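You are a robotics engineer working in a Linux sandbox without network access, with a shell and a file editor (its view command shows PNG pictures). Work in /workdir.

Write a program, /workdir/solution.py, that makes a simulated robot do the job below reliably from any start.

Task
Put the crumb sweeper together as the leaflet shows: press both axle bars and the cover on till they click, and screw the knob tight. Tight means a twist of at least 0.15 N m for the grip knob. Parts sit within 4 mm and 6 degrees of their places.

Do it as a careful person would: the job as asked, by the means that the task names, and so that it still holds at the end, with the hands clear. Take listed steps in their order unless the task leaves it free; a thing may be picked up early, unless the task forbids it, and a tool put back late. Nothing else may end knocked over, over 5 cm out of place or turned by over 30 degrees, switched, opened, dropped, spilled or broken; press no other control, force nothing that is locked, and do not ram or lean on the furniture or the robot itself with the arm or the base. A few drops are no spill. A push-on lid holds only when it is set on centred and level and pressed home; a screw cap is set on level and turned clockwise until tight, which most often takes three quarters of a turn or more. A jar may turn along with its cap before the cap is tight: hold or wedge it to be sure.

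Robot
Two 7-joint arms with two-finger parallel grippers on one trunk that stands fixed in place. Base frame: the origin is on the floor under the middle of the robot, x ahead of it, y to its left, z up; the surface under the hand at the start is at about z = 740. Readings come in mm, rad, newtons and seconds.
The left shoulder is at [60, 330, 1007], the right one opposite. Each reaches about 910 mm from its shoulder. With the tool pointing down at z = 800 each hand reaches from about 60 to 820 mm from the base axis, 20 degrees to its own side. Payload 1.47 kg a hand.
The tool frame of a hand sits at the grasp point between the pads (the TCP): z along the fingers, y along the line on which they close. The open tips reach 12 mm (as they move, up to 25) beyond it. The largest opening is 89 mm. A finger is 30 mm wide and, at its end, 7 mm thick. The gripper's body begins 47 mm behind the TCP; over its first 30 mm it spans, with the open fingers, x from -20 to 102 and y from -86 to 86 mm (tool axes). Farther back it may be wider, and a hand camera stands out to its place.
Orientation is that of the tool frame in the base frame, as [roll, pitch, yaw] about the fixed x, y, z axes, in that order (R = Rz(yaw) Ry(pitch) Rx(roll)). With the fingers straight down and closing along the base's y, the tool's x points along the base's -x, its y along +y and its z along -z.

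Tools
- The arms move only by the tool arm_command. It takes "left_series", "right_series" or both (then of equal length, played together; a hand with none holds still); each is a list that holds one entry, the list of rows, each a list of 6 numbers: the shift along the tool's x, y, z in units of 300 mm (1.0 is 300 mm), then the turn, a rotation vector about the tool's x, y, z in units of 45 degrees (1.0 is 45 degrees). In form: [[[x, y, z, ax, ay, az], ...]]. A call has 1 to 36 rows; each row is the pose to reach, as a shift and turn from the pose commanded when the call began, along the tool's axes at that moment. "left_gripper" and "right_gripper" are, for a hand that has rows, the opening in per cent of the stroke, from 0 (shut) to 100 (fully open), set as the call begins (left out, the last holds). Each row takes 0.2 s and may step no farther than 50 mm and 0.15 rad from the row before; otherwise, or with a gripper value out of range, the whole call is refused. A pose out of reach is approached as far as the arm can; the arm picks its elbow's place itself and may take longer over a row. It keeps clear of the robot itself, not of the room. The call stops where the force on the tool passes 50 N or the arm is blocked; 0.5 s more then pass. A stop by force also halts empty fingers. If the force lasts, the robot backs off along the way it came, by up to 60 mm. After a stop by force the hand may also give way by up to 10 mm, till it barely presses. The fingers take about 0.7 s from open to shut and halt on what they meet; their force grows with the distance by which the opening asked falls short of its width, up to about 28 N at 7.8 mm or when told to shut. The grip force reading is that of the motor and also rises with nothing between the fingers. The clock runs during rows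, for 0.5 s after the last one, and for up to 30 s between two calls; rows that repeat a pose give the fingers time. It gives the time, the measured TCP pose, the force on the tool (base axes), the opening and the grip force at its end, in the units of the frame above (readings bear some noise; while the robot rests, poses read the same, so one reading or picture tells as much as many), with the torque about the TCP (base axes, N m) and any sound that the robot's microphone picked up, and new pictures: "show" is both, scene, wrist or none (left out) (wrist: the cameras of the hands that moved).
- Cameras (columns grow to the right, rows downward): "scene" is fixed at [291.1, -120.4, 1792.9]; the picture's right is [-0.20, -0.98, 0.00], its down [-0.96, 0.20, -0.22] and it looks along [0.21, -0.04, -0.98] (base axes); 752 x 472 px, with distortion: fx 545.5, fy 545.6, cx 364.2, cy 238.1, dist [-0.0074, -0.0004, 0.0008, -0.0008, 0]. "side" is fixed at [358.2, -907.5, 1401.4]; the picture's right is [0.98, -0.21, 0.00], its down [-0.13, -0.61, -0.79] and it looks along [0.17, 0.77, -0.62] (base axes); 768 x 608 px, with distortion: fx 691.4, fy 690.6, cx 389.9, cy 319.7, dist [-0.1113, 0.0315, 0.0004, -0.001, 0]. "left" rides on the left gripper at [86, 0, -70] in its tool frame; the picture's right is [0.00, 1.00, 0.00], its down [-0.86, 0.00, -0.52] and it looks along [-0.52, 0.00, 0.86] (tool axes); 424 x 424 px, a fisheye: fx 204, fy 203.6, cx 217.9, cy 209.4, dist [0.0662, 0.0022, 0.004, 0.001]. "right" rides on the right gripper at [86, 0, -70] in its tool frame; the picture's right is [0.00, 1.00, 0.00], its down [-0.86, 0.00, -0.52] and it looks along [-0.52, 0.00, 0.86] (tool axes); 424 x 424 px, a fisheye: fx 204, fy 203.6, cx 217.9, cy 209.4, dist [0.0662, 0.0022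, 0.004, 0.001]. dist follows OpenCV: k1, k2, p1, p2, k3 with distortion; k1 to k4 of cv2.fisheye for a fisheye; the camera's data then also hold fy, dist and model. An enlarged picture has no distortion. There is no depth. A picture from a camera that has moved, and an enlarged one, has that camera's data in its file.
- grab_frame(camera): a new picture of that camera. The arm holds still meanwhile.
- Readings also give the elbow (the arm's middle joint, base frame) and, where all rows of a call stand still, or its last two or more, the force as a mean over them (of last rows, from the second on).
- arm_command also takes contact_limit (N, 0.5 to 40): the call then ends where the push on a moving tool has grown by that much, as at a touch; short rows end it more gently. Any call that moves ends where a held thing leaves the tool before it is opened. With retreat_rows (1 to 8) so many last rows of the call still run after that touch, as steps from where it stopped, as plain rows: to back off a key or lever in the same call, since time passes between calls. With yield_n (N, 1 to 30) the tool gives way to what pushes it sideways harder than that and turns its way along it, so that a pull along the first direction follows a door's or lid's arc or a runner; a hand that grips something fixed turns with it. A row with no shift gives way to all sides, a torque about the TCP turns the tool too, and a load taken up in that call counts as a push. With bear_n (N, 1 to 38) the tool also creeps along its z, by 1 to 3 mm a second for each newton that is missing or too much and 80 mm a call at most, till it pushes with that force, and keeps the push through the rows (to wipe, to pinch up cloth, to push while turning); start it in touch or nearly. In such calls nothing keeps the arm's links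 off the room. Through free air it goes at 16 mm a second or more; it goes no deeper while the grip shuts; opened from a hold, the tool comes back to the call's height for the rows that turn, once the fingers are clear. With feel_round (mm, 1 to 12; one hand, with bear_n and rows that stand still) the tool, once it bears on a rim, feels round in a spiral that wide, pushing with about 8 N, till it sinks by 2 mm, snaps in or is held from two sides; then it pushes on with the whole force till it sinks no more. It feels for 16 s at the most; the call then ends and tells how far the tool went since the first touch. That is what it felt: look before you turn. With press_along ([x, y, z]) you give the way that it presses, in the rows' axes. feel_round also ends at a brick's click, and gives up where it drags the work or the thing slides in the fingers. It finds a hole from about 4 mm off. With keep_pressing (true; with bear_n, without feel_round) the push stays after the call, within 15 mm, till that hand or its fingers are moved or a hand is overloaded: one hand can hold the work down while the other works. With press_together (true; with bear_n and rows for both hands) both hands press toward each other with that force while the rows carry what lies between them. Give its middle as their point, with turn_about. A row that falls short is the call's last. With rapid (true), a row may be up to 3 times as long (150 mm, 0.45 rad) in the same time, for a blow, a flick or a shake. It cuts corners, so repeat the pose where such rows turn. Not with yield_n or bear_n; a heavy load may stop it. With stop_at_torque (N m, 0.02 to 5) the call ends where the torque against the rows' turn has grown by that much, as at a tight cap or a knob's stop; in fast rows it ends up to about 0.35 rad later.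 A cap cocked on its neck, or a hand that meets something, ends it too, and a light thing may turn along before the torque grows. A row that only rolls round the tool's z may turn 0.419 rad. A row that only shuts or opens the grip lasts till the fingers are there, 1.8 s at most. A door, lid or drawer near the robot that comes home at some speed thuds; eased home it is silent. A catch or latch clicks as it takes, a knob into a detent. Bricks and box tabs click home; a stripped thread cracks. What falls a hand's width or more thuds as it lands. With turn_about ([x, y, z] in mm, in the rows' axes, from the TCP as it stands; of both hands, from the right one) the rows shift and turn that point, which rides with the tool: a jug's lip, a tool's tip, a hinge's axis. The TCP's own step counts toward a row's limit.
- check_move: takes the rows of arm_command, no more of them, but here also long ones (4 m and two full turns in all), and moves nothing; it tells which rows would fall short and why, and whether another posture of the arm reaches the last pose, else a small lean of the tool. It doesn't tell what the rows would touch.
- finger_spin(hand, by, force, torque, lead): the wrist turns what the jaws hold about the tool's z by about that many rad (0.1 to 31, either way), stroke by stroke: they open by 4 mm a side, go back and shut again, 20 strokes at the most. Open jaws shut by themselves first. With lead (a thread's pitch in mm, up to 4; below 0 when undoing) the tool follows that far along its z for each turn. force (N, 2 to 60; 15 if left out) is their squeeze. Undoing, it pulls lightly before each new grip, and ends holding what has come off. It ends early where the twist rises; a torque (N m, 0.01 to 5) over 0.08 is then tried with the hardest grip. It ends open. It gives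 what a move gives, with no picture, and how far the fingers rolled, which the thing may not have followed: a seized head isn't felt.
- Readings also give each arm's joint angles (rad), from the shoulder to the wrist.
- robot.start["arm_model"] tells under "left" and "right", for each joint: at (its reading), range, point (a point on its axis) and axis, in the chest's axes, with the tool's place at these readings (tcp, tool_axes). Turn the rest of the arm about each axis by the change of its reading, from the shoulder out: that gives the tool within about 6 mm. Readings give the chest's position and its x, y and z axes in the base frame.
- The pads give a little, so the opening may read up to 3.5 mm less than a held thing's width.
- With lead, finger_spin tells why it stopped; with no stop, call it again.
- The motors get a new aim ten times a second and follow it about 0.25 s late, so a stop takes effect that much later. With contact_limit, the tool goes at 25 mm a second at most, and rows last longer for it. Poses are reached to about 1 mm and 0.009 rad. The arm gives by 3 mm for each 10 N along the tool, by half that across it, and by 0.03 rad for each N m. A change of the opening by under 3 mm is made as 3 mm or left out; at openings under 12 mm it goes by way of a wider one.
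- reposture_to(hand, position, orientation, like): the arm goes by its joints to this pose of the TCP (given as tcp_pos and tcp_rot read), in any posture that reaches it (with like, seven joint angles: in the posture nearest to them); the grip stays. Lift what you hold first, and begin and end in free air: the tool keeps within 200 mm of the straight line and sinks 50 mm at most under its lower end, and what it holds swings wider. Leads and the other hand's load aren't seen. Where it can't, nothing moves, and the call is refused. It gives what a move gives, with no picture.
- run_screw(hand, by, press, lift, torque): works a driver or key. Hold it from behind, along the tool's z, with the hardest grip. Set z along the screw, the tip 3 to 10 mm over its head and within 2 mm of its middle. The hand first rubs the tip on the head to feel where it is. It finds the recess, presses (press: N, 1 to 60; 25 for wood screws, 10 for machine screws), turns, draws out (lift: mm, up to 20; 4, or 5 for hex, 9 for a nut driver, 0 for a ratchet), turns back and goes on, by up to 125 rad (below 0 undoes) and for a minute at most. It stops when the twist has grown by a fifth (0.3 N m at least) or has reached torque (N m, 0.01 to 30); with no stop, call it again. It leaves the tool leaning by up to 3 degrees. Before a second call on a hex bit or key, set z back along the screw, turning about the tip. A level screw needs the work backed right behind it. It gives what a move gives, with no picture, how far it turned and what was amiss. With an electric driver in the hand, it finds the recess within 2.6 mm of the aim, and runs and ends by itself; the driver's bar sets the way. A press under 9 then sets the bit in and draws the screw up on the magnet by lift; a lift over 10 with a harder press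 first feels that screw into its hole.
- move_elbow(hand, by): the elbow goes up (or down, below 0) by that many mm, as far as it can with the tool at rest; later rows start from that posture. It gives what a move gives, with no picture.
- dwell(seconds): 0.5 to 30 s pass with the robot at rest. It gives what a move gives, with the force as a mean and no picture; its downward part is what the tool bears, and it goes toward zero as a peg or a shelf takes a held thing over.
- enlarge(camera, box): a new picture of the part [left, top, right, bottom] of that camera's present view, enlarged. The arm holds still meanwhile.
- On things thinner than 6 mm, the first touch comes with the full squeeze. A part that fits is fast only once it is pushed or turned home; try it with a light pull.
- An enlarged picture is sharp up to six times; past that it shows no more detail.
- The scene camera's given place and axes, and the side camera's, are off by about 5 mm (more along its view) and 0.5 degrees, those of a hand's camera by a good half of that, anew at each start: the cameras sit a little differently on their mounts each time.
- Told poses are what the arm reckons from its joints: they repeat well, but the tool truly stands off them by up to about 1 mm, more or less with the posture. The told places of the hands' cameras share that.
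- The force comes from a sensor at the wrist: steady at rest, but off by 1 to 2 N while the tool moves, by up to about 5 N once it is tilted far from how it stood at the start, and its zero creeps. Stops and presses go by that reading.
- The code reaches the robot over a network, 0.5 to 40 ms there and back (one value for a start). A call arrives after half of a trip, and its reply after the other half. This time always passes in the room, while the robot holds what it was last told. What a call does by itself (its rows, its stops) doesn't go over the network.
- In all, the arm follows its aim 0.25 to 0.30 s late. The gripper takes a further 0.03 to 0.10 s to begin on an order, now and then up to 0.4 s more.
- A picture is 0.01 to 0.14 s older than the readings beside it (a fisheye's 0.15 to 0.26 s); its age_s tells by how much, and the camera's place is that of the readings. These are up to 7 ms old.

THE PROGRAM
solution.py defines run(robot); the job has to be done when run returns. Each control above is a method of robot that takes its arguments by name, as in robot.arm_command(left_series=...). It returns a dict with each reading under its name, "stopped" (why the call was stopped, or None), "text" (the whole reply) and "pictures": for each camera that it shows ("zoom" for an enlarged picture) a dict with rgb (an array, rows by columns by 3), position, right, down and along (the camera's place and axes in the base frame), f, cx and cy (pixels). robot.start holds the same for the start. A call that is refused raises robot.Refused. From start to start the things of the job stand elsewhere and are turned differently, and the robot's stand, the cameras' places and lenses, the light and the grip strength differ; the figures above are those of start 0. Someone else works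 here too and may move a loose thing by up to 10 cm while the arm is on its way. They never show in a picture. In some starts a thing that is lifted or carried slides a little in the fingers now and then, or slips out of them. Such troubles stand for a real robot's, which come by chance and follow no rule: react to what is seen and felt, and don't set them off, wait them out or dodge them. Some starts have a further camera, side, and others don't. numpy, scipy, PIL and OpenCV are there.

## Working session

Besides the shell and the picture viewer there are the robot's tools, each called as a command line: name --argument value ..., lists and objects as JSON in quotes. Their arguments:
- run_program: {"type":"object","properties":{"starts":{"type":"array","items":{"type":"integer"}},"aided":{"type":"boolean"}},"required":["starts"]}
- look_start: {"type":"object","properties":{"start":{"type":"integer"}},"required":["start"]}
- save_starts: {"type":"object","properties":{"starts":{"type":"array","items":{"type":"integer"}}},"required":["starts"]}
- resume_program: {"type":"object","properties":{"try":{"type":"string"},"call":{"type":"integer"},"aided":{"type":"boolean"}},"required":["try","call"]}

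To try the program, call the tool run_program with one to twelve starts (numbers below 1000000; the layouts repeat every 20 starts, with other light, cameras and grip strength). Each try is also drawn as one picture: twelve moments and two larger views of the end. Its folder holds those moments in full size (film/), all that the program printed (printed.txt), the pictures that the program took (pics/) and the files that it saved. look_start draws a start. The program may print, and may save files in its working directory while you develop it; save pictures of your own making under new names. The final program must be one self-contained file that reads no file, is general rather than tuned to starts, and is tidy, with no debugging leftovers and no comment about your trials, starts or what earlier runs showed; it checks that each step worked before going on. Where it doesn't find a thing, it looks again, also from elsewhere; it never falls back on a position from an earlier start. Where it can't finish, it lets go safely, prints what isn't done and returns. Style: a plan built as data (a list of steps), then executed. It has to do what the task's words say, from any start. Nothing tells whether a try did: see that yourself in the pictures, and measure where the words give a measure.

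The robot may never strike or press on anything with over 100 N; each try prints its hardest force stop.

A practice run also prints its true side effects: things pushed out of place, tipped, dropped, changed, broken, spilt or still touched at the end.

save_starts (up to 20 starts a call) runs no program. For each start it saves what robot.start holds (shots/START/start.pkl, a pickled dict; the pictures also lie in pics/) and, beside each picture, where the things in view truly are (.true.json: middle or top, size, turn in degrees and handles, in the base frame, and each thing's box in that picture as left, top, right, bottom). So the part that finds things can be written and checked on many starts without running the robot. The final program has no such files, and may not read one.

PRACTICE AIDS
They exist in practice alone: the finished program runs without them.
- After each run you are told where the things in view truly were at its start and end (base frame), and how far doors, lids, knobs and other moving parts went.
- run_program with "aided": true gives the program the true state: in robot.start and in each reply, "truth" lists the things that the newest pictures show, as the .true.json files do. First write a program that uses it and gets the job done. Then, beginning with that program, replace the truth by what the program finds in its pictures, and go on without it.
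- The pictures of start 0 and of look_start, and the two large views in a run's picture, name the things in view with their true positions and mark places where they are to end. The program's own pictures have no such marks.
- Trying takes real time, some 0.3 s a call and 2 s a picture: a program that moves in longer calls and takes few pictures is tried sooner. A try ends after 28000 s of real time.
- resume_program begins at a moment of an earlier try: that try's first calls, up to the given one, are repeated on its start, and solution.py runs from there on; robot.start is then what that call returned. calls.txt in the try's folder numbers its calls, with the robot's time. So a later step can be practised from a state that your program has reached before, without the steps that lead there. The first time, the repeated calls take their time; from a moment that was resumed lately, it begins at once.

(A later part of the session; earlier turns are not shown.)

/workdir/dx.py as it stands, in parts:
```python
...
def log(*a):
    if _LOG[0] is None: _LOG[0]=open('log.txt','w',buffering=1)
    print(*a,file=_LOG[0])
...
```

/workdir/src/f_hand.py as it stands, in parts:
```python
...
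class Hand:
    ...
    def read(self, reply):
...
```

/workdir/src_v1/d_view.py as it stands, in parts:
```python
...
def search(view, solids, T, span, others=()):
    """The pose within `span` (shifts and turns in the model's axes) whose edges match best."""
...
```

```bash
cd /workdir && sed -n 436,452p runs/017_start129/log.txt | cut -c1-200; echo; sed -n 355,368p runs/017_start127/log.txt | cut -c1-200; echo ...; sed -n 478,495p runs/017_start127/log.txt | cut -c1-200; echo; sed -n 235,246p runs/017_start122/log.txt | cut -c1-200; echo; sed -n 127,137p runs/017_start124/log.txt | cut -c1-200; grep -n "BEAR" runs/017_start121/log.txt runs/017_start129/log.txt | grep -v knob | cut -c1-160
```

```text
#263 356s pick<pick<fetch r [511.70 -364.10 812.70] yaw -29.22 tilt 0.21 F [-0.5 -0.3 -0.1] T [ 0.05 -0.07  0.  ] o 50.4 q7 0.39
#264 358s lower<pick<pick r [511.60 -363.50 785.10] yaw -29.22 tilt 0.32 F [-0.2 -0.4  0.4] T [ 0.06 -0.03  0.  ] o 50.4 q7 0.37
#265 359s grip<pick<pick r [511.60 -363.50 785.30] yaw -29.22 tilt 0.21 F [-0.7 -0.5  1.3] T [-0.17  0.   -0.04] o 34.1 q7 0.37
#266 361s pick<pick<fetch r [511.40 -363.60 805.20] yaw -29.22 tilt 0.21 F [-0.2 -0.1  0.3] T [ 0.04 -0.03 -0.01] o 7.7 q7 0.39 STOP row 4 (the held thing left the tool; the commanded pose is now the 
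SETBACK the cover is not in the fingers
#267 362s rise<free_hand<run r [511.10 -363.90 834.90] yaw -29.22 tilt 0.21 F [-0.3  0.  -0.8] T [ 0.01 -0.04 -0.01] o 7.7 q7 0.40
#268 364s travel<survey<_survey r [409.60 -483.80 988.40] yaw -53.11 tilt 0.29 F [-0.4 -0.3  0.2] T [ 0.05 -0.05  0.  ] o 0.0 q7 0.62 heard: thud STOP row 7 (the held thing left the tool; the commande
#269 pic scene survey<_survey<fetch
#270 pic side survey<_survey<fetch
#271 376s travel<survey<_survey l [429.60 219.30 959.70] yaw 89.90 tilt 0.15 F [ 0.   0.2 -0.1] T [-0.03 -0.03  0.  ] o 40.1 q7 1.87
#272 pic left look<survey<_survey
#273 380s travel<use<survey l [379.80 519.90 1000.00] yaw 60.22 tilt 0.25 F [-0.3  0.4 -0.5] T [-0.07 -0.07  0.  ] o 40.1 q7 0.74
#274 383s travel<survey<_survey r [430.00 -360.10 960.00] yaw -90.07 tilt 0.25 F [-0.1 -0.3  0.4] T [ 0.05 -0.01 -0.01] o 40.1 q7 1.50
#275 pic right look<survey<_survey
SURVEY [449.34 -76.06 740.01] yaw 82.52 tilt 0.01 [('knob', 578, -178), ('cover', 463, -423)]
== PICK cover right lean 0
#276 388s travel<pick<pick r [463.20 -424.30 835.20] yaw -42.17 tilt 0.15 F [-0.5  0.   0.5] T [ 0.01 -0.08 -0.01] o 50.9 q7 0.50

#214 307s grip<pick<pick r [589.30 -240.50 783.80] yaw 66.69 tilt 0.35 F [ 1.1  0.1 -0.2] T [-0.01  0.28  0.01] o 33.8 q7 -0.91
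#215 308s pick<pick<fetch r [588.90 -240.50 803.10] yaw 66.69 tilt 0.43 F [ 0.8  0.2 -1.5] T [-0.01  0.14  0.  ] o 33.8 q7 -0.92
#216 pic right look<pick<pick
      fit measure_held [-0.09 0.82 0.58] yaw 0.22 tilt 0.29 sup 0.74 n 446
      fit measure_held [-0.11 0.77 0.46] yaw 0.23 tilt 0.22 sup 0.75 n 446
#217 310s travel<convey<put_in r [536.50 -88.80 838.40] yaw 83.08 tilt 0.45 F [ 1.2 -0.2 -0.7] T [0.04 0.19 0.02] o 0.0 q7 -0.87 STOP row 5 (the held thing left the tool; the commanded pose is now the
SETBACK the cover is not in the fingers
#218 312s rise<free_hand<run r [536.40 -89.40 868.20] yaw 83.08 tilt 0.27 F [ 0.9 -0.1 -0.8] T [0.03 0.15 0.01] o 0.0 q7 -0.89
#219 317s travel<survey<_survey r [380.20 -520.50 999.70] yaw -60.22 tilt 0.30 F [ 1.   0.2 -0.6] T [-0.01  0.17  0.01] o 0.0 q7 0.54
#220 pic scene survey<_survey<fetch
SURVEY [522.54 21.13 740.00] yaw -0.09 tilt 0.00 [('cover', 567, -164), ('knob', 343, -216)]
== PICK cover right lean 0
#221 329s travel<pick<pick r [567.60 -163.80 834.40] yaw 76.32 tilt 0.09 F [ 0.8 -0.2 -0.4] T [0.04 0.15 0.02] o 51.7 q7 -0.93
#222 pic right look<sight<pick
...
#297 438s tighten<run<run r [521.00 25.30 833.50] yaw 163.58 tilt 0.47 F [ 1.   0.6 -0.6] T [0.05 0.13 0.01] o 44.1 q7 -1.92
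#298 440s bear<_bear<run_down r [522.70 26.90 833.10] yaw 163.52 tilt 0.55 F [-2.8 -4.  18.6] T [-0.18  0.27  0.02] o 44.1 q7 -1.91
      BEAR grip knob [0.30 -0.90 52.67] yaw 164.33 tilt 0.56 contact [0.38 5.74]
#299 446s roll<run_down<tighten r [523.20 27.40 832.10] yaw -88.29 tilt 0.64 F [-3.8 -2.  18.1] T [-0.14  0.3   0.05] o 44.1 q7 2.12
#300 447s rise<tighten<run r [522.10 26.40 832.30] yaw -88.29 tilt 0.64 F [1.9 1.4 2.7] T [0.06 0.07 0.03] o 44.1 q7 2.12
#301 448s grip<tighten<run r [520.80 25.20 829.50] yaw -88.29 tilt 0.15 F [ 1.   0.  -0.7] T [0.02 0.18 0.02] o 55.1 q7 2.13
#302 pic right look<knob_height<tighten
      fit measure_sweeper [522.05 22.37 739.85] yaw -0.90 tilt 0.03 sup 0.48 n 455
SETBACK the sweeper is not where it was
#303 450s rise<free_hand<run r [521.00 24.80 859.60] yaw -88.41 tilt 0.15 F [ 0.8  0.2 -0.7] T [0.   0.14 0.01] o 55.1 q7 2.13
#304 454s travel<survey<_survey r [375.90 -519.80 997.40] yaw -60.33 tilt 0.51 F [ 0.5  0.2 -0.5] T [0.01 0.1  0.01] o 55.1 q7 0.85
#305 pic scene survey<_survey<find_chassis
SURVEY [526.53 23.50 740.00] yaw -0.78 tilt 0.01 []
#306 462s travel<hover<tighten r [528.40 22.80 859.90] yaw -0.97 tilt 0.27 F [ 0.7  0.  -0.5] T [0.02 0.13 0.02] o 55.1 q7 0.54
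#307 pic right look<hover<tighten
      fit measure_sweeper [521.13 26.35 740.06] yaw -1.03 tilt 0.08 sup 0.89 n 237
#308 464s hover<tighten<run r [520.90 26.10 847.30] yaw -1.03 tilt 0.21 F [ 0.8  0.2 -0.6] T [0.01 0.14 0.01] o 55.1 q7 0.54
#309 pic right look<knob_height<tighten

#139 212s pick<pick<fetch l [631.20 274.30 801.50] yaw -7.28 tilt 0.15 F [-0.1 -0.6 -0.6] T [0.09 0.   0.01] o 26.9 q7 -0.30
#140 pic left look<pick<pick
      fit measure_held [-0.64 0.05 -0.20] yaw -0.05 tilt 0.02 sup 0.67 n 212
      fit measure_held [-0.64 0.03 -0.97] yaw -0.03 tilt 0.82 sup 0.76 n 211
#141 214s travel<convey<put_in l [541.50 59.30 831.60] yaw 0.11 tilt 0.29 F [ 0.3 -0.2 -0.6] T [0.05 0.05 0.01] o 0.0 q7 0.29 STOP row 7 (the held thing left the tool; the commanded pose is now the me
SETBACK the crumb pan is not in the fingers
#142 215s rise<free_hand<run l [541.20 59.10 861.80] yaw 0.00 tilt 0.15 F [ 0.1 -0.8 -0.6] T [0.12 0.03 0.  ] o 0.0 q7 0.32
#143 219s travel<survey<_survey l [379.60 520.10 1000.40] yaw 60.28 tilt 0.21 F [-0.1 -0.8 -0.4] T [ 0.12 -0.01  0.  ] o 0.0 q7 0.93
#144 pic scene survey<_survey<fetch
SURVEY [495.38 15.90 740.00] yaw 93.57 tilt 0.00 [('cover', 496, -214), ('bar', 338, 37), ('bar', 284, 41), ('pan', 567, 139), ('knob', 320, -191)]
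== PICK crumb pan left lean 0
#145 230s travel<pick<pick l [567.10 139.70 831.10] yaw -0.97 tilt 0.15 F [ 0.  -0.3 -0.6] T [0.06 0.02 0.01] o 44.9 q7 0.07

#76 pic left look<pick<pick
      fit measure_held [-0.78 -0.01 -1.18] yaw -0.13 tilt 0.17 sup 0.81 n 204
      fit measure_held [-1.57 -0.02 -2.19] yaw -0.11 tilt 0.39 sup 0.84 n 203
#77 124s travel<convey<put_in l [513.70 13.10 824.80] yaw -17.99 tilt 0.30 F [ 0.  -0.1  0.2] T [ 0.02  0.01 -0.01] o 0.0 q7 0.60 STOP row 7 (the held thing left the tool; the commanded pose is now th
SETBACK the brush roller is not in the fingers
#78 125s rise<free_hand<run l [513.80 13.30 855.60] yaw -17.88 tilt 0.30 F [ 0.1 -0.1 -0.2] T [ 0.03  0.02 -0.01] o 0.0 q7 0.57
#79 129s travel<survey<_survey l [379.30 520.10 1000.40] yaw 59.93 tilt 0.21 F [ 0.1 -0.2  0.1] T [ 0.05  0.03 -0.01] o 0.0 q7 0.45
#80 pic scene survey<_survey<fetch
SURVEY [502.52 -26.13 740.00] yaw 69.16 tilt 0.00 [('cover', 489, -358), ('bar', 388, -19), ('bar', 340, 12), ('pan', 689, 202), ('pan', 619, 127), ('roller', 579, 217), ('comb', 501, 358), ('knob', 6
== PICK brush roller left lean 0
#81 143s travel<pick<pick l [579.70 217.40 822.60] yaw -21.83 tilt 0.23 F [-0.1  0.   0.1] T [ 0.01 -0.01 -0.01] o 41.6 q7 0.04
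runs/017_start121/log.txt:34:      BEAR wheel axle [75.80 -0.34 9.24] yaw -90.23 tilt 0.25 contact [3.99 3.32]
runs/017_start121/log.txt:70:      BEAR wheel axle [-78.30 -0.11 9.58] yaw -90.14 tilt 0.12 contact [ 0.72 -2.13]
runs/017_start121/log.txt:112:      BEAR brush roller [18.09 -0.58 12.83] yaw -90.20 tilt 0.18 contact [-3.95  7.4 ]
runs/017_start121/log.txt:148:      BEAR brush roller [-20.56 -0.18 12.47] yaw -90.17 tilt 0.16 contact [-3.4  -4.54]
runs/017_start121/log.txt:184:      BEAR comb [-0.91 -0.88 14.38] yaw -90.00 tilt 0.39 contact [51.64 -0.46]
runs/017_start121/log.txt:195:      BEAR comb [0.13 -0.05 14.31] yaw -90.06 tilt 0.30 contact [35.19  4.7 ]
runs/017_start121/log.txt:206:      BEAR comb [-1.70 1.03 14.20] yaw -90.14 tilt 0.38 contact [35.95  0.88]
runs/017_start121/log.txt:216:      BEAR comb [-0.63 3.52 12.62] yaw -90.29 tilt 0.42 contact [-28.06   2.82]
runs/017_start121/log.txt:226:      BEAR comb [-0.73 2.15 14.56] yaw -90.08 tilt 0.27 contact [37.93  6.17]
runs/017_start121/log.txt:236:      BEAR comb [-0.52 3.31 12.63] yaw -89.96 tilt 0.44 contact [-32.93   2.26]
runs/017_start121/log.txt:276:      BEAR comb [-0.94 0.23 11.26] yaw -89.94 tilt 0.28 contact [-32.22   2.6 ]
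runs/017_start121/log.txt:286:      BEAR comb [-0.57 -0.80 11.59] yaw -90.09 tilt 0.31 contact [-22.71  11.97]
runs/017_start121/log.txt:296:      BEAR comb [-0.76 -1.77 11.51] yaw -90.10 tilt 0.24 contact [-26.94   1.65]
runs/017_start121/log.txt:306:      BEAR comb [-0.94 -2.88 10.78] yaw -90.01 tilt 0.51 contact [41.05  0.28]
runs/017_start121/log.txt:342:      BEAR crumb pan [48.15 -0.53 2.85] yaw -89.78 tilt 0.08 contact [20.42  7.45]
runs/017_start121/log.txt:378:      BEAR crumb pan [-49.70 -0.69 2.97] yaw -89.82 tilt 0.15 contact [9.04 9.6 ]
runs/017_start121/log.txt:414:      BEAR axle bar [-0.50 40.81 23.22] yaw 179.93 tilt 0.15 contact [-37.79  13.24]
runs/017_start121/log.txt:461:      BEAR axle bar [0.88 -42.10 26.31] yaw 0.51 tilt 0.33 contact [-40.38  -3.8 ]
runs/017_start121/log.txt:471:      BEAR axle bar [-0.10 -41.39 22.01] yaw -0.13 tilt 0.23 contact [-45.18   5.85]
runs/017_start121/log.txt:514:      BEAR cover [0.00 -0.98 16.75] yaw 179.74 tilt 0.04 contact [ 1.03 -2.4 ]
runs/017_start129/log.txt:34:      BEAR wheel axle [77.74 -0.83 8.85] yaw -90.04 tilt 0.16 contact [-27.26  11.33]
runs/017_start129/log.txt:72:      BEAR wheel axle [-77.38 -0.89 10.13] yaw -90.21 tilt 0.17 contact [-2.35 -0.89]
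runs/017_start129/log.txt:108:      BEAR brush roller [18.22 -1.23 13.05] yaw -89.93 tilt 0.31 contact [-15.61  20.32]
runs/017_start129/log.txt:144:      BEAR brush roller [-19.75 -0.49 12.81] yaw -90.06 tilt 0.08 contact [-10.98 -11.75]
runs/017_start129/log.txt:180:      BEAR comb [-0.47 -0.31 15.46] yaw -90.22 tilt 0.39 contact [-35.1   10.46]
runs/017_start129/log.txt:190:      BEAR comb [-0.40 -1.34 14.94] yaw -90.24 tilt 0.35 contact [-27.96   3.25]
runs/017_start129/log.txt:200:      BEAR comb [-0.19 -2.57 15.30] yaw -89.94 tilt 0.29 contact [-26.06   6.19]
runs/017_start129/log.txt:210:      BEAR comb [-0.56 -3.58 11.44] yaw -89.88 tilt 0.27 contact [33.67 -0.13]
runs/017_start129/log.txt:220:      BEAR comb [-0.13 -2.34 11.23] yaw -90.08 tilt 0.37 contact [-38.88   0.54]
runs/017_start129/log.txt:230:      BEAR comb [-0.77 -5.12 6.67] yaw -90.09 tilt 0.16 contact [7.24 8.96]
runs/017_start129/log.txt:267:      BEAR crumb pan [48.78 -0.16 19.05] yaw -89.86 tilt 0.19 contact [-33.05  16.73]
runs/017_start129/log.txt:277:      BEAR crumb pan [47.70 -2.73 4.09] yaw -89.76 tilt 0.44 contact [29.11  2.73]
runs/017_start129/log.txt:313:      BEAR crumb pan [-49.23 -0.12 7.52] yaw -89.88 tilt 0.17 contact [  2.28 -35.39]
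runs/017_start129/log.txt:323:      BEAR crumb pan [-49.78 -0.43 19.08] yaw -89.92 tilt 0.18 contact [-23.7    1.74]
runs/017_start129/log.txt:334:      BEAR crumb pan [-49.87 -3.02 4.10] yaw -89.79 tilt 0.34 contact [48.26 -3.24]
runs/017_start129/log.txt:370:      BEAR axle bar [-1.13 40.76 24.21] yaw -179.78 tilt 0.23 contact [-32.98   5.55]
runs/017_start129/log.txt:413:      BEAR axle bar [-1.02 -41.62 23.65] yaw 179.88 tilt 0.11 contact [-36.08  -9.18]
runs/017_start129/log.txt:479:      BEAR cover [1.01 -1.08 16.91] yaw 179.89 tilt 0.10 contact [-0.5   0.48]
```

```bash
cd /workdir && sed -n 160,237p runs/017_start121/log.txt | cut -c1-150
```

```text
#93 148s pick<pick<fetch l [343.10 216.90 796.00] yaw -5.39 tilt 0.03 F [ 0.   0.2 -0.2] T [-0.03  0.    0.  ] o 25.6 q7 0.49
#94 pic left look<sight<pick
      fit sight [342.49 217.31 740.35] yaw -5.37 tilt 0.00 sup 0.68 n 205
#95 149s pick<pick<fetch l [343.40 216.80 791.60] yaw -5.27 tilt 0.03 F [0.1 0.1 0.1] T [-0.01  0.    0.01] o 25.6 q7 0.48
#96 150s lower<pick<pick l [343.30 216.80 780.10] yaw -5.27 tilt 0.03 F [ 0.   0.1 -0.1] T [0.   0.   0.01] o 25.6 q7 0.45
#97 152s grip<pick<pick l [343.20 216.90 780.00] yaw -5.27 tilt 0.03 F [ 0.1  0.2 -0.2] T [-0.03  0.01  0.01] o 8.0 q7 0.45
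#98 153s pick<pick<fetch l [342.80 216.70 799.60] yaw -5.27 tilt 0.03 F [ 0.   0.1 -0.4] T [-0.01  0.    0.  ] o 8.0 q7 0.52
#99 pic left look<pick<pick
      fit measure_held [-0.88 -0.00 0.45] yaw 0.00 tilt 0.00 sup 0.60 n 108
      fit measure_held [3.22 0.00 5.03] yaw -0.01 tilt 5.57 sup 0.79 n 103
#100 156s travel<convey<put_in l [416.30 -52.40 823.70] yaw 19.02 tilt 5.62 F [ 0.1  0.4 -0.2] T [-0.04  0.02  0.01] o 8.0 q7 0.87
#101 pic left look<measure<put_in
      fit measure_held [4.05 -0.15 5.11] yaw -0.22 tilt 5.57 sup 0.78 n 73
      fit measure_held [1.68 -0.13 2.74] yaw -0.19 tilt 2.96 sup 0.81 n 68
      fit measure_sweeper [416.19 -52.08 740.43] yaw 109.30 tilt 0.17 sup 0.82 n 907
#102 157s put_in<lay_in<run l [415.20 -52.50 823.40] yaw 19.48 tilt 5.62 F [ 0.3  0.4 -0.2] T [-0.05  0.05  0.  ] o 8.0 q7 0.88
#103 159s put_in<lay_in<run l [415.20 -52.40 798.90] yaw 19.48 tilt 5.62 F [ 0.1  0.4 -0.1] T [-0.05  0.01  0.  ] o 8.0 q7 0.86
#104 pic left look<measure<put_in
      fit measure_held [4.03 -0.14 5.11] yaw -0.21 tilt 5.56 sup 0.58 n 64
      fit measure_held [0.24 -0.06 1.28] yaw -0.08 tilt 1.52 sup 0.70 n 97
      fit measure_sweeper [416.24 -51.79 740.51] yaw 108.83 tilt 0.13 sup 0.69 n 1002
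#105 160s settle<put_in<lay_in l [416.00 -51.60 799.20] yaw 19.02 tilt 5.62 F [ 0.2  0.1 -0.4] T [-0.01  0.03  0.  ] o 8.0 q7 0.85
#106 162s lower<put_in<lay_in l [415.90 -51.70 790.40] yaw 19.02 tilt 5.62 F [0.1 0.  0.1] T [0.   0.04 0.01] o 8.0 q7 0.84 STOP row 5 (
#107 164s bear<_bear<put_in l [416.40 -52.40 790.10] yaw 19.02 tilt 5.10 F [-0.6  1.5  4.9] T [ 0.12 -0.18  0.02] o 8.0 q7 0.85
      BEAR comb [-0.91 -0.88 14.38] yaw -90.00 tilt 0.39 contact [51.64 -0.46]
#108 165s rise<put_in<lay_in l [415.60 -51.80 798.90] yaw 19.02 tilt 5.62 F [ 0.2  0.2 -0.3] T [-0.02  0.03  0.01] o 8.0 q7 0.85
#109 166s put_in<lay_in<run l [414.40 -52.00 799.20] yaw 19.02 tilt 5.62 F [ 0.   0.3 -0.5] T [-0.03  0.01  0.01] o 8.0 q7 0.85
#110 pic left look<measure<put_in
      fit measure_held [4.18 -0.16 5.13] yaw -0.22 tilt 5.56 sup 0.62 n 78
      fit measure_held [0.11 -0.08 1.19] yaw -0.09 tilt 1.33 sup 0.74 n 85
      fit measure_sweeper [415.90 -51.89 740.48] yaw 108.92 tilt 0.16 sup 0.70 n 976
#111 168s settle<put_in<lay_in l [413.90 -53.20 798.80] yaw 19.02 tilt 5.62 F [ 0.1  0.2 -0.3] T [-0.02  0.02  0.01] o 8.0 q7 0.86
#112 169s settle<put_in<lay_in l [413.60 -52.20 799.10] yaw 19.02 tilt 5.62 F [ 0.1  0.3 -0.3] T [-0.03  0.01  0.01] o 8.0 q7 0.85
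#113 170s lower<put_in<lay_in l [414.80 -51.20 790.50] yaw 19.02 tilt 5.62 F [-0.2  0.1  0.1] T [-0.01 -0.02  0.01] o 8.0 q7 0.84 STOP row 6 (
#114 172s bear<_bear<put_in l [414.80 -51.90 790.00] yaw 19.08 tilt 5.10 F [-0.7  1.9  5.1] T [ 0.12 -0.17  0.05] o 8.0 q7 0.85
      BEAR comb [0.13 -0.05 14.31] yaw -90.06 tilt 0.30 contact [35.19  4.7 ]
#115 173s rise<put_in<lay_in l [413.60 -51.70 798.60] yaw 18.96 tilt 5.62 F [ 0.2  0.4 -0.3] T [-0.04  0.04  0.01] o 8.0 q7 0.86
#116 174s put_in<lay_in<run l [412.80 -52.50 798.50] yaw 18.96 tilt 5.62 F [ 0.1  0.4 -0.3] T [-0.04  0.01  0.01] o 8.0 q7 0.86
#117 pic left look<measure<put_in
      fit measure_held [4.22 -0.17 5.13] yaw -0.23 tilt 5.55 sup 0.65 n 80
      fit measure_held [0.13 -0.11 1.21] yaw -0.13 tilt 1.40 sup 0.69 n 85
      fit measure_sweeper [416.21 -50.66 740.50] yaw 108.96 tilt 0.16 sup 0.69 n 1058
#118 176s settle<put_in<lay_in l [412.70 -51.90 799.50] yaw 18.96 tilt 5.62 F [ 0.2  0.2 -0.4] T [-0.02  0.04  0.01] o 8.0 q7 0.86
#119 177s settle<put_in<lay_in l [413.60 -51.50 799.30] yaw 18.96 tilt 5.62 F [ 0.1  0.2 -0.3] T [-0.03  0.02  0.01] o 8.0 q7 0.86
#120 178s lower<put_in<lay_in l [414.00 -52.00 790.30] yaw 18.96 tilt 5.62 F [0.3 0.2 0.3] T [-0.02  0.    0.  ] o 8.0 q7 0.85 STOP row 6 (
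#121 180s bear<_bear<put_in l [414.60 -52.60 789.90] yaw 19.02 tilt 5.11 F [-0.3  0.7  4.8] T [ 0.05 -0.14  0.02] o 8.0 q7 0.85
      BEAR comb [-1.70 1.03 14.20] yaw -90.14 tilt 0.38 contact [35.95  0.88]
#122 181s rise<put_in<lay_in l [413.70 -51.40 799.20] yaw 19.02 tilt 5.62 F [ 0.1  0.3 -0.4] T [-0.04  0.02  0.01] o 8.0 q7 0.86
#123 182s put_in<lay_in<run l [412.70 -51.60 799.10] yaw 19.02 tilt 5.62 F [ 0.3  0.2 -0.3] T [-0.03  0.06  0.01] o 8.0 q7 0.86
#124 pic left look<measure<put_in
      fit measure_held [4.15 -0.15 5.13] yaw -0.20 tilt 5.55 sup 0.56 n 62
      fit measure_held [0.41 -0.10 1.45] yaw -0.10 tilt 1.63 sup 0.71 n 89
      fit measure_sweeper [416.19 -50.25 740.57] yaw 109.02 tilt 0.18 sup 0.69 n 1053
#125 184s settle<put_in<lay_in l [412.70 -51.60 799.10] yaw 19.02 tilt 5.62 F [ 0.3  0.3 -0.3] T [-0.04  0.05  0.01] o 8.0 q7 0.86
#126 186s lower<put_in<lay_in l [412.20 -52.10 788.60] yaw 19.02 tilt 5.62 F [0.  0.3 0.2] T [-0.04  0.05  0.02] o 8.0 q7 0.85 STOP row 7 (
#127 187s bear<_bear<put_in l [412.40 -51.90 788.40] yaw 18.91 tilt 5.85 F [-0.5  0.3  4.9] T [-0.07  0.19  0.01] o 8.0 q7 0.85
      BEAR comb [-0.63 3.52 12.62] yaw -90.29 tilt 0.42 contact [-28.06   2.82]
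#128 188s rise<put_in<lay_in l [411.90 -51.40 798.80] yaw 18.96 tilt 5.62 F [ 0.2  0.1 -0.4] T [0.   0.04 0.01] o 8.0 q7 0.86
#129 189s put_in<lay_in<run l [412.90 -51.40 798.60] yaw 18.96 tilt 5.62 F [ 0.1  0.3 -0.4] T [-0.03  0.01  0.01] o 8.0 q7 0.86
#130 pic left look<measure<put_in
      fit measure_held [4.18 -0.13 5.13] yaw -0.16 tilt 5.54 sup 0.59 n 63
      fit measure_held [0.16 -0.06 1.22] yaw -0.07 tilt 1.39 sup 0.62 n 94
      fit measure_sweeper [416.14 -50.14 740.35] yaw 108.91 tilt 0.11 sup 0.72 n 967
#131 191s settle<put_in<lay_in l [412.90 -51.50 798.70] yaw 18.96 tilt 5.62 F [-0.1  0.1 -0.3] T [-0.01 -0.01  0.01] o 8.0 q7 0.86
#132 192s lower<put_in<lay_in l [413.10 -51.60 790.40] yaw 18.96 tilt 5.50 F [0.4 0.1 0.2] T [-0.02  0.01  0.  ] o 8.0 q7 0.85 STOP row 5 (
#133 194s bear<_bear<put_in l [413.30 -51.60 790.10] yaw 18.96 tilt 5.22 F [-1.3  0.2  5. ] T [ 0.07 -0.11  0.03] o 8.0 q7 0.86
      BEAR comb [-0.73 2.15 14.56] yaw -90.08 tilt 0.27 contact [37.93  6.17]
#134 195s rise<put_in<lay_in l [412.40 -51.30 798.10] yaw 18.96 tilt 5.62 F [ 0.   0.3 -0.3] T [-0.04  0.01  0.01] o 8.0 q7 0.86
#135 196s put_in<lay_in<run l [411.50 -51.60 798.40] yaw 18.96 tilt 5.62 F [ 0.1  0.2 -0.2] T [-0.02  0.01  0.01] o 8.0 q7 0.87
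#136 pic left look<measure<put_in
      fit measure_held [4.19 -0.13 5.14] yaw -0.15 tilt 5.54 sup 0.52 n 62
      fit measure_held [0.20 -0.06 1.27] yaw -0.04 tilt 1.44 sup 0.58 n 100
      fit measure_sweeper [416.18 -49.46 740.57] yaw 108.86 tilt 0.15 sup 0.71 n 1052
#137 198s settle<put_in<lay_in l [412.40 -50.20 799.30] yaw 18.96 tilt 5.62 F [ 0.1  0.2 -0.2] T [-0.01  0.01  0.01] o 8.0 q7 0.86
#138 200s lower<put_in<lay_in l [412.40 -51.00 788.60] yaw 18.96 tilt 5.62 F [-0.1  0.4  0.3] T [-0.03  0.01  0.01] o 8.0 q7 0.85 STOP row 6 (
#139 201s bear<_bear<put_in l [412.50 -51.00 788.40] yaw 19.02 tilt 5.79 F [0.  1.9 5.2] T [-0.03  0.16 -0.03] o 8.0 q7 0.85
      BEAR comb [-0.52 3.31 12.63] yaw -89.96 tilt 0.44 contact [-32.93   2.26]
#140 202s rise<put_in<lay_in l [411.70 -51.10 799.70] yaw 19.02 tilt 5.62 F [-0.1  0.2 -0.4] T [-0.02  0.01  0.01] o 8.0 q7 0.87
```

```bash
cd /workdir && sed -n 150,335p runs/017_start129/log.txt | grep -E "pic|fit|BEAR|PICK|grip" | cut -c1-130 | head -120
```

```text
      fit lay_in [-18.92 0.31 12.39] yaw 90.29 tilt 0.11 sup 0.83 n 133
== PICK comb left lean 0
#89 140s travel<pick<pick l [424.20 150.20 829.70] yaw -77.52 tilt 0.03 F [-0.3  0.3 -0.1] T [-0.05 -0.06  0.  ] o 25.7 q7 -0.91
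#90 pic left look<sight<pick
      fit sight [408.27 132.57 739.29] yaw -77.36 tilt 0.01 sup 0.95 n 132
#91 142s pick<pick<fetch l [408.60 132.60 795.00] yaw -77.52 tilt 0.03 F [-0.2  0.3 -0.1] T [-0.05 -0.05  0.  ] o 25.7 q7 -0.90
#92 pic left look<sight<pick
      fit sight [408.67 132.49 739.29] yaw -77.62 tilt 0.00 sup 0.86 n 197
#93 143s pick<pick<fetch l [408.90 132.50 791.10] yaw -77.52 tilt 0.03 F [-0.3  0.   0.3] T [ 0.   -0.07  0.  ] o 25.7 q7 -0.91
#94 144s lower<pick<pick l [408.80 132.20 779.70] yaw -77.52 tilt 0.07 F [-0.1  0.1  0.1] T [-0.03 -0.03  0.  ] o 25.7 q7 -0.96
#95 145s grip<pick<pick l [408.70 132.30 779.60] yaw -77.52 tilt 0.07 F [-0.3  0.2  0. ] T [-0.05 -0.06  0.  ] o 7.9 q7 -0.96
#96 147s pick<pick<fetch l [409.10 132.90 799.20] yaw -77.41 tilt 0.11 F [-0.2  0.1 -0.3] T [-0.01 -0.05 -0.02] o 7.9 q7 -0.91
#97 pic left look<pick<pick
      fit measure_held [-0.02 0.03 -0.21] yaw 0.06 tilt 0.06 sup 0.71 n 107
      fit measure_held [3.35 0.01 3.34] yaw 0.01 tilt 2.96 sup 0.81 n 106
#99 pic left look<measure<put_in
      fit measure_held [3.14 -0.06 -0.21] yaw -0.07 tilt 0.06 sup 0.43 n 60
      fit measure_held [7.71 -0.04 6.73] yaw -0.03 tilt 3.51 sup 0.79 n 92
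      fit measure_sweeper [428.51 -86.29 739.25] yaw 82.58 tilt 0.16 sup 0.84 n 742
#102 pic left look<measure<put_in
      fit measure_held [7.64 -0.11 6.73] yaw -0.11 tilt 3.51 sup 0.72 n 82
      fit measure_held [1.71 -0.04 1.43] yaw -0.02 tilt 1.41 sup 0.81 n 85
      fit measure_sweeper [428.09 -86.36 739.24] yaw 82.66 tilt 0.19 sup 0.71 n 941
      BEAR comb [-0.47 -0.31 15.46] yaw -90.22 tilt 0.39 contact [-35.1   10.46]
#108 pic left look<measure<put_in
      fit measure_held [7.63 -0.14 6.72] yaw -0.15 tilt 3.51 sup 0.69 n 84
      fit measure_held [1.88 -0.06 1.63] yaw -0.03 tilt 1.53 sup 0.83 n 86
      fit measure_sweeper [428.33 -86.58 739.46] yaw 82.70 tilt 0.14 sup 0.67 n 923
      BEAR comb [-0.40 -1.34 14.94] yaw -90.24 tilt 0.35 contact [-27.96   3.25]
#114 pic left look<measure<put_in
      fit measure_held [7.63 -0.19 6.72] yaw -0.19 tilt 3.51 sup 0.75 n 83
      fit measure_held [1.80 -0.09 1.49] yaw -0.06 tilt 1.29 sup 0.79 n 82
      fit measure_sweeper [428.02 -86.04 739.20] yaw 82.82 tilt 0.12 sup 0.66 n 915
      BEAR comb [-0.19 -2.57 15.30] yaw -89.94 tilt 0.29 contact [-26.06   6.19]
#120 pic left look<measure<put_in
      fit measure_held [7.55 -0.18 6.72] yaw -0.16 tilt 3.51 sup 0.63 n 84
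      fit measure_held [0.54 -0.09 0.70] yaw -0.05 tilt 0.09 sup 0.84 n 85
      fit measure_sweeper [427.96 -86.13 739.26] yaw 82.96 tilt 0.15 sup 0.65 n 909
      BEAR comb [-0.56 -3.58 11.44] yaw -89.88 tilt 0.27 contact [33.67 -0.13]
#126 pic left look<measure<put_in
      fit measure_held [3.38 -0.04 0.71] yaw 0.02 tilt 0.09 sup 0.58 n 78
      fit measure_held [0.89 -0.05 2.36] yaw 0.03 tilt 6.61 sup 0.59 n 83
      fit measure_sweeper [428.48 -86.00 739.36] yaw 83.22 tilt 0.05 sup 0.67 n 846
      BEAR comb [-0.13 -2.34 11.23] yaw -90.08 tilt 0.37 contact [-38.88   0.54]
#132 pic left look<measure<put_in
      fit measure_held [3.48 -0.04 0.71] yaw 0.01 tilt 0.09 sup 0.56 n 62
      fit measure_held [1.12 -0.07 1.16] yaw -0.02 tilt 5.00 sup 0.54 n 92
      fit measure_sweeper [428.25 -85.69 739.34] yaw 83.28 tilt 0.09 sup 0.68 n 846
      BEAR comb [-0.77 -5.12 6.67] yaw -90.09 tilt 0.16 contact [7.24 8.96]
#137 196s grip<release<lay_in l [428.10 -86.00 787.30] yaw -6.82 tilt 0.12 F [-0.4  0.2 -0.3] T [-0.04 -0.09  0.  ] o 13.9 q7 0.51
#139 pic left look<lay_in<run
      fit measure_sweeper [428.71 -86.29 739.01] yaw 83.24 tilt 0.16 sup 0.89 n 732
      fit lay_in [0.20 -0.40 6.45] yaw 90.04 tilt 0.03 sup 0.82 n 170
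== PICK crumb pan left lean 0
#140 201s travel<pick<pick l [587.10 176.80 831.80] yaw 7.39 tilt 0.03 F [-0.3  0.1  0. ] T [-0.03 -0.07  0.  ] o 44.9 q7 0.17
#141 pic left look<sight<pick
      fit sight [567.83 158.85 739.17] yaw 6.71 tilt 0.01 sup 0.78 n 152
#142 202s pick<pick<fetch l [568.30 159.00 796.40] yaw 6.59 tilt 0.12 F [-0.4  0.2 -0.2] T [-0.04 -0.09  0.  ] o 44.9 q7 0.18
#143 pic left look<sight<pick
      fit sight [567.45 158.32 739.16] yaw 6.53 tilt 0.01 sup 0.82 n 209
#144 203s pick<pick<fetch l [568.30 158.40 792.60] yaw 6.59 tilt 0.12 F [-0.6  0.3 -0.2] T [-0.05 -0.12  0.  ] o 44.9 q7 0.17
#145 205s lower<pick<pick l [568.10 157.30 780.90] yaw 6.47 tilt 0.12 F [-0.7  0.1 -0.5] T [-0.03 -0.13  0.  ] o 44.9 q7 0.16
#146 206s grip<pick<pick l [568.20 157.30 781.00] yaw 6.47 tilt 0.12 F [-0.8  0.1 -0.3] T [-0.02 -0.15  0.  ] o 26.9 q7 0.16
#147 207s pick<pick<fetch l [568.40 158.10 801.30] yaw 6.47 tilt 0.12 F [-0.5  0.  -0.2] T [ 0.   -0.11 -0.01] o 26.9 q7 0.17
#148 pic left look<pick<pick
      fit measure_held [-0.98 0.03 -0.38] yaw 0.06 tilt 0.11 sup 0.64 n 201
      fit measure_held [-1.44 0.02 -1.87] yaw 0.06 tilt 0.54 sup 0.74 n 200
#150 pic left look<measure<put_in
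      fit measure_held [-0.86 -0.01 -0.38] yaw 0.01 tilt 0.09 sup 0.51 n 178
      fit measure_held [0.84 -0.00 0.32] yaw 0.02 tilt 1.82 sup 0.68 n 179
      fit measure_sweeper [428.62 -86.37 739.40] yaw 83.23 tilt 0.13 sup 0.81 n 601
#153 pic left look<measure<put_in
      fit measure_held [0.90 0.02 0.33] yaw 0.02 tilt 1.82 sup 0.69 n 172
      fit measure_held [0.39 0.02 -0.11] yaw 0.01 tilt 1.54 sup 0.65 n 168
      fit measure_sweeper [428.64 -86.21 739.53] yaw 83.40 tilt 0.11 sup 0.76 n 609
      BEAR crumb pan [48.78 -0.16 19.05] yaw -89.86 tilt 0.19 contact [-33.05  16.73]
#160 pic left look<measure<put_in
      fit measure_held [0.89 0.03 0.33] yaw 0.01 tilt 1.82 sup 0.63 n 186
      fit measure_held [0.60 0.03 0.13] yaw -0.00 tilt 1.62 sup 0.68 n 170
      fit measure_sweeper [428.77 -86.14 739.60] yaw 83.30 tilt 0.11 sup 0.76 n 596
      BEAR crumb pan [47.70 -2.73 4.09] yaw -89.76 tilt 0.44 contact [29.11  2.73]
#165 230s grip<release<lay_in l [436.70 -38.20 787.80] yaw -6.53 tilt 1.72 F [-0.5  0.4 -0.5] T [-0.07 -0.1   0.  ] o 31.9 q7 0.43
#167 pic left look<lay_in<run
      fit measure_sweeper [429.08 -86.46 739.26] yaw 83.43 tilt 0.13 sup 0.83 n 670
      fit lay_in [49.39 -0.12 3.01] yaw 89.64 tilt 0.02 sup 0.91 n 53
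== PICK crumb pan left lean 0
#168 235s travel<pick<pick l [601.40 314.00 831.90] yaw 32.20 tilt 0.44 F [-0.5 -0.1 -0.3] T [ 0.01 -0.1   0.  ] o 44.9 q7 0.29
#169 pic left look<sight<pick
      fit sight [582.69 292.54 739.36] yaw 30.48 tilt 0.00 sup 0.78 n 146
#170 237s pick<pick<fetch l [581.70 292.70 796.20] yaw 30.60 tilt 0.12 F [-0.4  0.4 -0.1] T [-0.06 -0.08 -0.01] o 44.9 q7 0.28
#171 pic left look<sight<pick
      fit sight [582.65 292.00 739.33] yaw 30.93 tilt 0.01 sup 0.76 n 211
#172 238s pick<pick<fetch l [582.10 291.90 792.60] yaw 31.11 tilt 0.12 F [-0.3  0.3 -0.4] T [-0.06 -0.07 -0.01] o 44.9 q7 0.29
#173 239s lower<pick<pick l [581.90 291.90 781.10] yaw 31.11 tilt 0.12 F [-0.3  0.1 -0.2] T [-0.02 -0.07  0.  ] o 44.9 q7 0.27
#174 240s grip<pick<pick l [581.80 291.90 781.20] yaw 31.11 tilt 0.12 F [-0.3  0.3 -0.1] T [-0.05 -0.06  0.  ] o 27.1 q7 0.27
#175 242s pick<pick<fetch l [582.20 291.90 801.30] yaw 31.11 tilt 0.12 F [-0.3  0.3 -0.8] T [-0.04 -0.07 -0.01] o 27.1 q7 0.30
#176 pic left look<pick<pick
      fit measure_held [0.56 0.04 -0.41] yaw 0.15 tilt 0.10 sup 0.59 n 205
      fit measure_held [0.56 0.04 -1.56] yaw 0.14 tilt 1.05 sup 0.69 n 204
#178 pic left look<measure<put_in
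      fit measure_held [0.64 0.04 -0.42] yaw 0.16 tilt 0.09 sup 0.42 n 198
      fit measure_held [1.91 0.04 -0.25] yaw 0.16 tilt 1.77 sup 0.56 n 197
      fit measure_sweeper [429.22 -86.47 739.00] yaw 83.32 tilt 0.13 sup 0.83 n 545
#181 pic left look<measure<put_in
      fit measure_held [0.65 -0.02 -0.42] yaw 0.10 tilt 0.08 sup 0.42 n 195
      fit measure_held [2.29 0.02 0.12] yaw 0.14 tilt 2.02 sup 0.60 n 195
      fit measure_sweeper [428.87 -86.80 739.12] yaw 83.43 tilt 0.10 sup 0.82 n 547
      BEAR crumb pan [-49.23 -0.12 7.52] yaw -89.88 tilt 0.17 contact [  2.28 -35.39]
#187 pic left look<measure<put_in
      fit measure_held [2.37 0.01 0.13] yaw 0.14 tilt 2.02 sup 0.65 n 187
      fit measure_held [2.35 0.02 0.21] yaw 0.13 tilt 2.04 sup 0.66 n 187
      fit measure_sweeper [428.13 -86.38 738.98] yaw 82.84 tilt 0.10 sup 0.84 n 559
      BEAR crumb pan [-49.78 -0.43 19.08] yaw -89.92 tilt 0.18 contact [-23.7    1.74]
#193 pic left look<measure<put_in
      fit measure_held [2.36 0.01 0.13] yaw 0.13 tilt 2.02 sup 0.62 n 189
      fit measure_held [2.10 -0.02 -0.01] yaw 0.10 tilt 1.84 sup 0.59 n 187
      fit measure_sweeper [428.14 -86.50 739.06] yaw 82.81 tilt 0.09 sup 0.82 n 569
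      BEAR crumb pan [-49.87 -3.02 4.10] yaw -89.79 tilt 0.34 contact [48.26 -3.24]
```

```bash
cd /workdir && cat > m24.py <<'EOF'
import re,glob
for d in sorted(glob.glob('runs/01[467]_*')):
    if '116' in d: continue
    L=open(d+'/log.txt').read().split('\n')
    blocks=[]; 
    for l in L:
        if l.startswith('== PICK'): blocks.append([l[8:].split(' lean')[0],[],[],[]])
        elif blocks and 'fit measure_held' in l:
            m=re.search(r'\[(.*?)\] yaw (\S+) tilt (\S+) sup (\S+)',l); blocks[-1][1].append([*map(float,m.group(1).split()),float(m.group(2)),float(m.group(3)),float(m.group(4))]); blocks[-1][3].append(last)
        elif blocks and 'BEAR' in l: blocks[-1][2].append(l)
        if ' pic ' in l: last=l.split()[0]
    for n,F,B,N in blocks:
        P=list(zip(F[::2],F[1::2]))
        acc=[b if b[5]>max(a[5]+0.15,0.55) else a for a,b in P]
        if any(abs(a[0])>2 or abs(a[1])>2 or abs(a[2])>2.5 or a[4]>1.5 for a in acc) :
            print(d[5:],n,N[0],'bears',len(B) if 'knob' not in n else '-',' | '.join('%s x%.1f y%.1f z%.1f t%.1f s%.2f/%.2f'%('S' if c is b else 'x',c[0],c[1],c[2],c[4],a[5],b[5]) for (a,b),c in list(zip(P,acc))[:3]))
EOF
python3 m24.py
```

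```text
014_start102 comb left #98 bears 4 x x0.2 y0.1 z-1.3 t0.0 s0.65/0.80 | S x3.7 y0.1 z1.1 t0.5 s0.61/0.78 | x x3.6 y0.1 z1.1 t0.5 s0.60/0.59
014_start102 crumb pan left #171 bears 3 x x-0.6 y0.0 z0.1 t0.2 s0.61/0.71 | x x0.6 y0.0 z0.1 t0.1 s0.47/0.56 | x x0.6 y-0.0 z0.1 t0.1 s0.50/0.65
014_start103 brush roller left #76 bears 0 x x-0.4 y0.0 z-1.5 t2.2 s0.81/0.87 | x x-0.5 y0.0 z-1.5 t2.2 s0.80/0.88
014_start104 comb left #107 bears 4 S x3.3 y-0.0 z4.1 t4.7 s0.39/0.62 | x x6.6 y-0.1 z4.3 t4.7 s0.59/0.74 | x x3.4 y-0.1 z2.4 t0.1 s0.77/0.78
014_start106 comb left #97 bears 2 S x5.6 y0.0 z5.5 t7.4 s0.40/0.67 | x x7.0 y0.1 z5.7 t7.4 s0.64/0.69 | S x1.8 y-0.0 z1.4 t0.8 s0.52/0.74
014_start107 crumb pan left #144 bears 0 x x-0.7 y-0.1 z0.0 t3.0 s0.58/0.61 | x x-0.7 y-0.2 z0.0 t3.0 s0.59/0.61
014_start108 comb left #102 bears 1 S x4.6 y0.0 z6.0 t6.8 s0.44/0.68 | x x4.6 y-0.1 z6.0 t6.8 s0.54/0.65 | S x1.0 y-0.0 z1.4 t1.6 s0.55/0.82
014_start108 crumb pan left #146 bears 0 x x-1.4 y0.1 z0.5 t5.2 s0.67/0.68 | x x-1.3 y0.1 z0.5 t5.2 s0.57/0.56
016_start109 comb left #98 bears 1 x x0.3 y-0.1 z-0.5 t0.0 s0.75/0.73 | x x3.5 y-0.1 z-0.5 t0.0 s0.60/0.69 | x x0.5 y-0.1 z-0.5 t0.0 s0.53/0.54
016_start110 brush roller left #76 bears 0 x x1.0 y-0.0 z0.3 t8.3 s0.79/0.85 | x x0.9 y-0.0 z0.3 t8.3 s0.79/0.81
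016_start110 crumb pan right #151 bears 1 x x-0.1 y-0.1 z0.0 t0.0 s0.62/0.68 | S x1.0 y-0.1 z-1.3 t1.7 s0.46/0.64 | x x1.1 y-0.1 z-1.3 t1.7 s0.68/0.70
016_start112 comb right #114 bears 2 S x6.4 y0.0 z5.2 t5.6 s0.58/0.79 | S x1.1 y-0.0 z1.8 t1.6 s0.78/0.97 | x x4.2 y-0.0 z1.7 t1.6 s0.68/0.75
016_start112 crumb pan right #141 bears 1 x x0.4 y-0.1 z-0.6 t0.2 s0.79/0.80 | x x1.9 y-0.0 z-0.6 t0.2 s0.55/0.67 | S x0.8 y-0.0 z-3.1 t0.4 s0.55/0.72
016_start112 crumb pan right #162 bears 0 x x-5.5 y0.0 z0.2 t17.4 s0.75/0.76 | x x-5.8 y0.0 z0.3 t17.4 s0.75/0.76
016_start114 comb right #101 bears 1 x x0.2 y-0.0 z0.4 t0.0 s0.60/0.73 | x x3.3 y-0.2 z0.4 t0.0 s0.63/0.75 | x x0.4 y-0.1 z0.4 t0.0 s0.81/0.84
016_start117 cover right #230 bears 1 x x0.2 y-0.6 z0.1 t0.2 s0.79/0.79 | S x0.2 y-0.5 z-4.2 t0.7 s0.48/0.80 | x x0.3 y-0.7 z-4.2 t0.7 s0.82/0.82
016_start118 comb left #96 bears 1 S x4.3 y-0.0 z5.2 t4.7 s0.61/0.78 | S x0.4 y-0.1 z1.2 t1.1 s0.73/0.98 | x x0.4 y-0.1 z1.2 t1.1 s0.88/0.91
016_start119 comb right #96 bears 1 x x-1.0 y0.0 z0.1 t0.0 s0.61/0.61 | x x2.2 y-0.1 z0.1 t0.0 s0.68/0.78 | x x-0.7 y-0.1 z0.1 t0.0 s0.89/0.81
016_start119 crumb pan left #139 bears 0 x x-3.0 y0.0 z0.6 t8.5 s0.76/0.82 | x x-3.0 y0.0 z0.6 t8.4 s0.70/0.79
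017_start120 wheel axle left #37 bears 0 x x0.7 y-0.0 z0.3 t6.8 s0.87/0.87 | x x0.7 y-0.0 z0.2 t6.8 s0.85/0.84
017_start120 comb right #116 bears 1 x x-0.1 y0.1 z0.5 t0.1 s0.75/0.76 | S x8.8 y0.1 z8.3 t5.5 s0.51/0.68 | S x1.4 y0.0 z1.6 t2.7 s0.54/0.77
017_start121 comb left #99 bears 6 S x3.2 y0.0 z5.0 t5.6 s0.60/0.79 | x x4.0 y-0.1 z5.1 t5.6 s0.78/0.81 | x x4.0 y-0.1 z5.1 t5.6 s0.58/0.70
017_start121 comb left #156 bears 4 S x3.0 y0.0 z3.3 t3.6 s0.60/0.76 | x x3.4 y-0.1 z3.4 t3.6 s0.75/0.74 | x x3.3 y-0.1 z3.4 t3.6 s0.68/0.74
017_start123 crumb pan right #163 bears 1 x x-0.4 y-0.0 z-0.4 t0.4 s0.68/0.79 | S x1.0 y0.0 z-0.5 t1.6 s0.54/0.71 | x x1.0 y-0.1 z-0.5 t1.6 s0.70/0.75
017_start124 wheel axle right #12 bears 1 x x-0.3 y-0.0 z-0.6 t0.1 s0.89/0.89 | S x-0.5 y-0.1 z-4.0 t0.9 s0.61/0.93 | x x-0.5 y-0.1 z-4.0 t0.9 s0.78/0.81
017_start124 comb left #110 bears 1 S x4.3 y-0.0 z5.2 t6.4 s0.40/0.71 | x x4.2 y-0.1 z5.2 t6.4 s0.63/0.67 | S x0.4 y-0.2 z1.0 t1.3 s0.54/0.70
017_start125 comb right #97 bears 2 x x-0.9 y-0.0 z-0.7 t0.1 s0.54/0.59 | S x4.9 y-0.1 z3.5 t1.0 s0.63/0.81 | S x1.1 y-0.1 z1.0 t1.3 s0.52/0.77
017_start126 comb left #97 bears 1 S x2.2 y-0.0 z1.7 t3.9 s0.47/0.67 | S x-1.6 y-0.0 z-2.7 t0.6 s0.70/0.88 | x x-1.3 y0.0 z-2.7 t0.6 s0.89/0.89
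017_start126 grip knob right #260 bears - x x0.5 y-0.0 z0.4 t0.1 s1.00/1.00 | S x0.1 y-0.0 z-4.0 t0.3 s0.57/0.80 | x x0.0 y-0.0 z-4.0 t0.3 s0.96/0.97
017_start128 comb right #96 bears 1 x x0.1 y0.0 z-0.4 t0.2 s0.57/0.69 | x x3.3 y-0.1 z-0.4 t0.2 s0.56/0.63 | x x0.3 y-0.1 z-0.4 t0.2 s0.64/0.64
017_start128 crumb pan left #139 bears 0 x x-0.8 y0.0 z-0.2 t5.1 s0.62/0.63 | x x-0.9 y0.1 z-0.2 t5.1 s0.59/0.60
017_start129 comb left #97 bears 6 x x-0.0 y0.0 z-0.2 t0.1 s0.71/0.81 | S x7.7 y-0.0 z6.7 t3.5 s0.43/0.79 | x x7.6 y-0.1 z6.7 t3.5 s0.72/0.81
017_start129 crumb pan left #148 bears 2 x x-1.0 y0.0 z-0.4 t0.1 s0.64/0.74 | S x0.8 y-0.0 z0.3 t1.8 s0.51/0.68 | x x0.9 y0.0 z0.3 t1.8 s0.69/0.65
017_start129 crumb pan left #176 bears 3 x x0.6 y0.0 z-0.4 t0.1 s0.59/0.69 | x x0.6 y0.0 z-0.4 t0.1 s0.42/0.56 | S x2.3 y0.0 z0.1 t2.0 s0.42/0.60
017_start130 brush roller left #76 bears 0 x x-0.2 y0.0 z-1.6 t8.4 s0.86/0.86 | x x-0.1 y-0.0 z-1.6 t8.4 s0.87/0.86
017_start130 comb right #114 bears 1 x x0.2 y-0.0 z-0.7 t0.1 s0.69/0.78 | x x3.3 y-0.2 z-0.7 t0.1 s0.63/0.78 | x x0.4 y-0.2 z-0.7 t0.1 s0.63/0.71
017_start130 axle bar right #240 bears 2 x x-0.5 y-0.0 z0.3 t0.1 s1.00/1.00 | S x-0.8 y-0.1 z-2.1 t2.2 s0.78/0.94 | x x-0.8 y-0.1 z-2.1 t2.2 s0.99/0.99
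```

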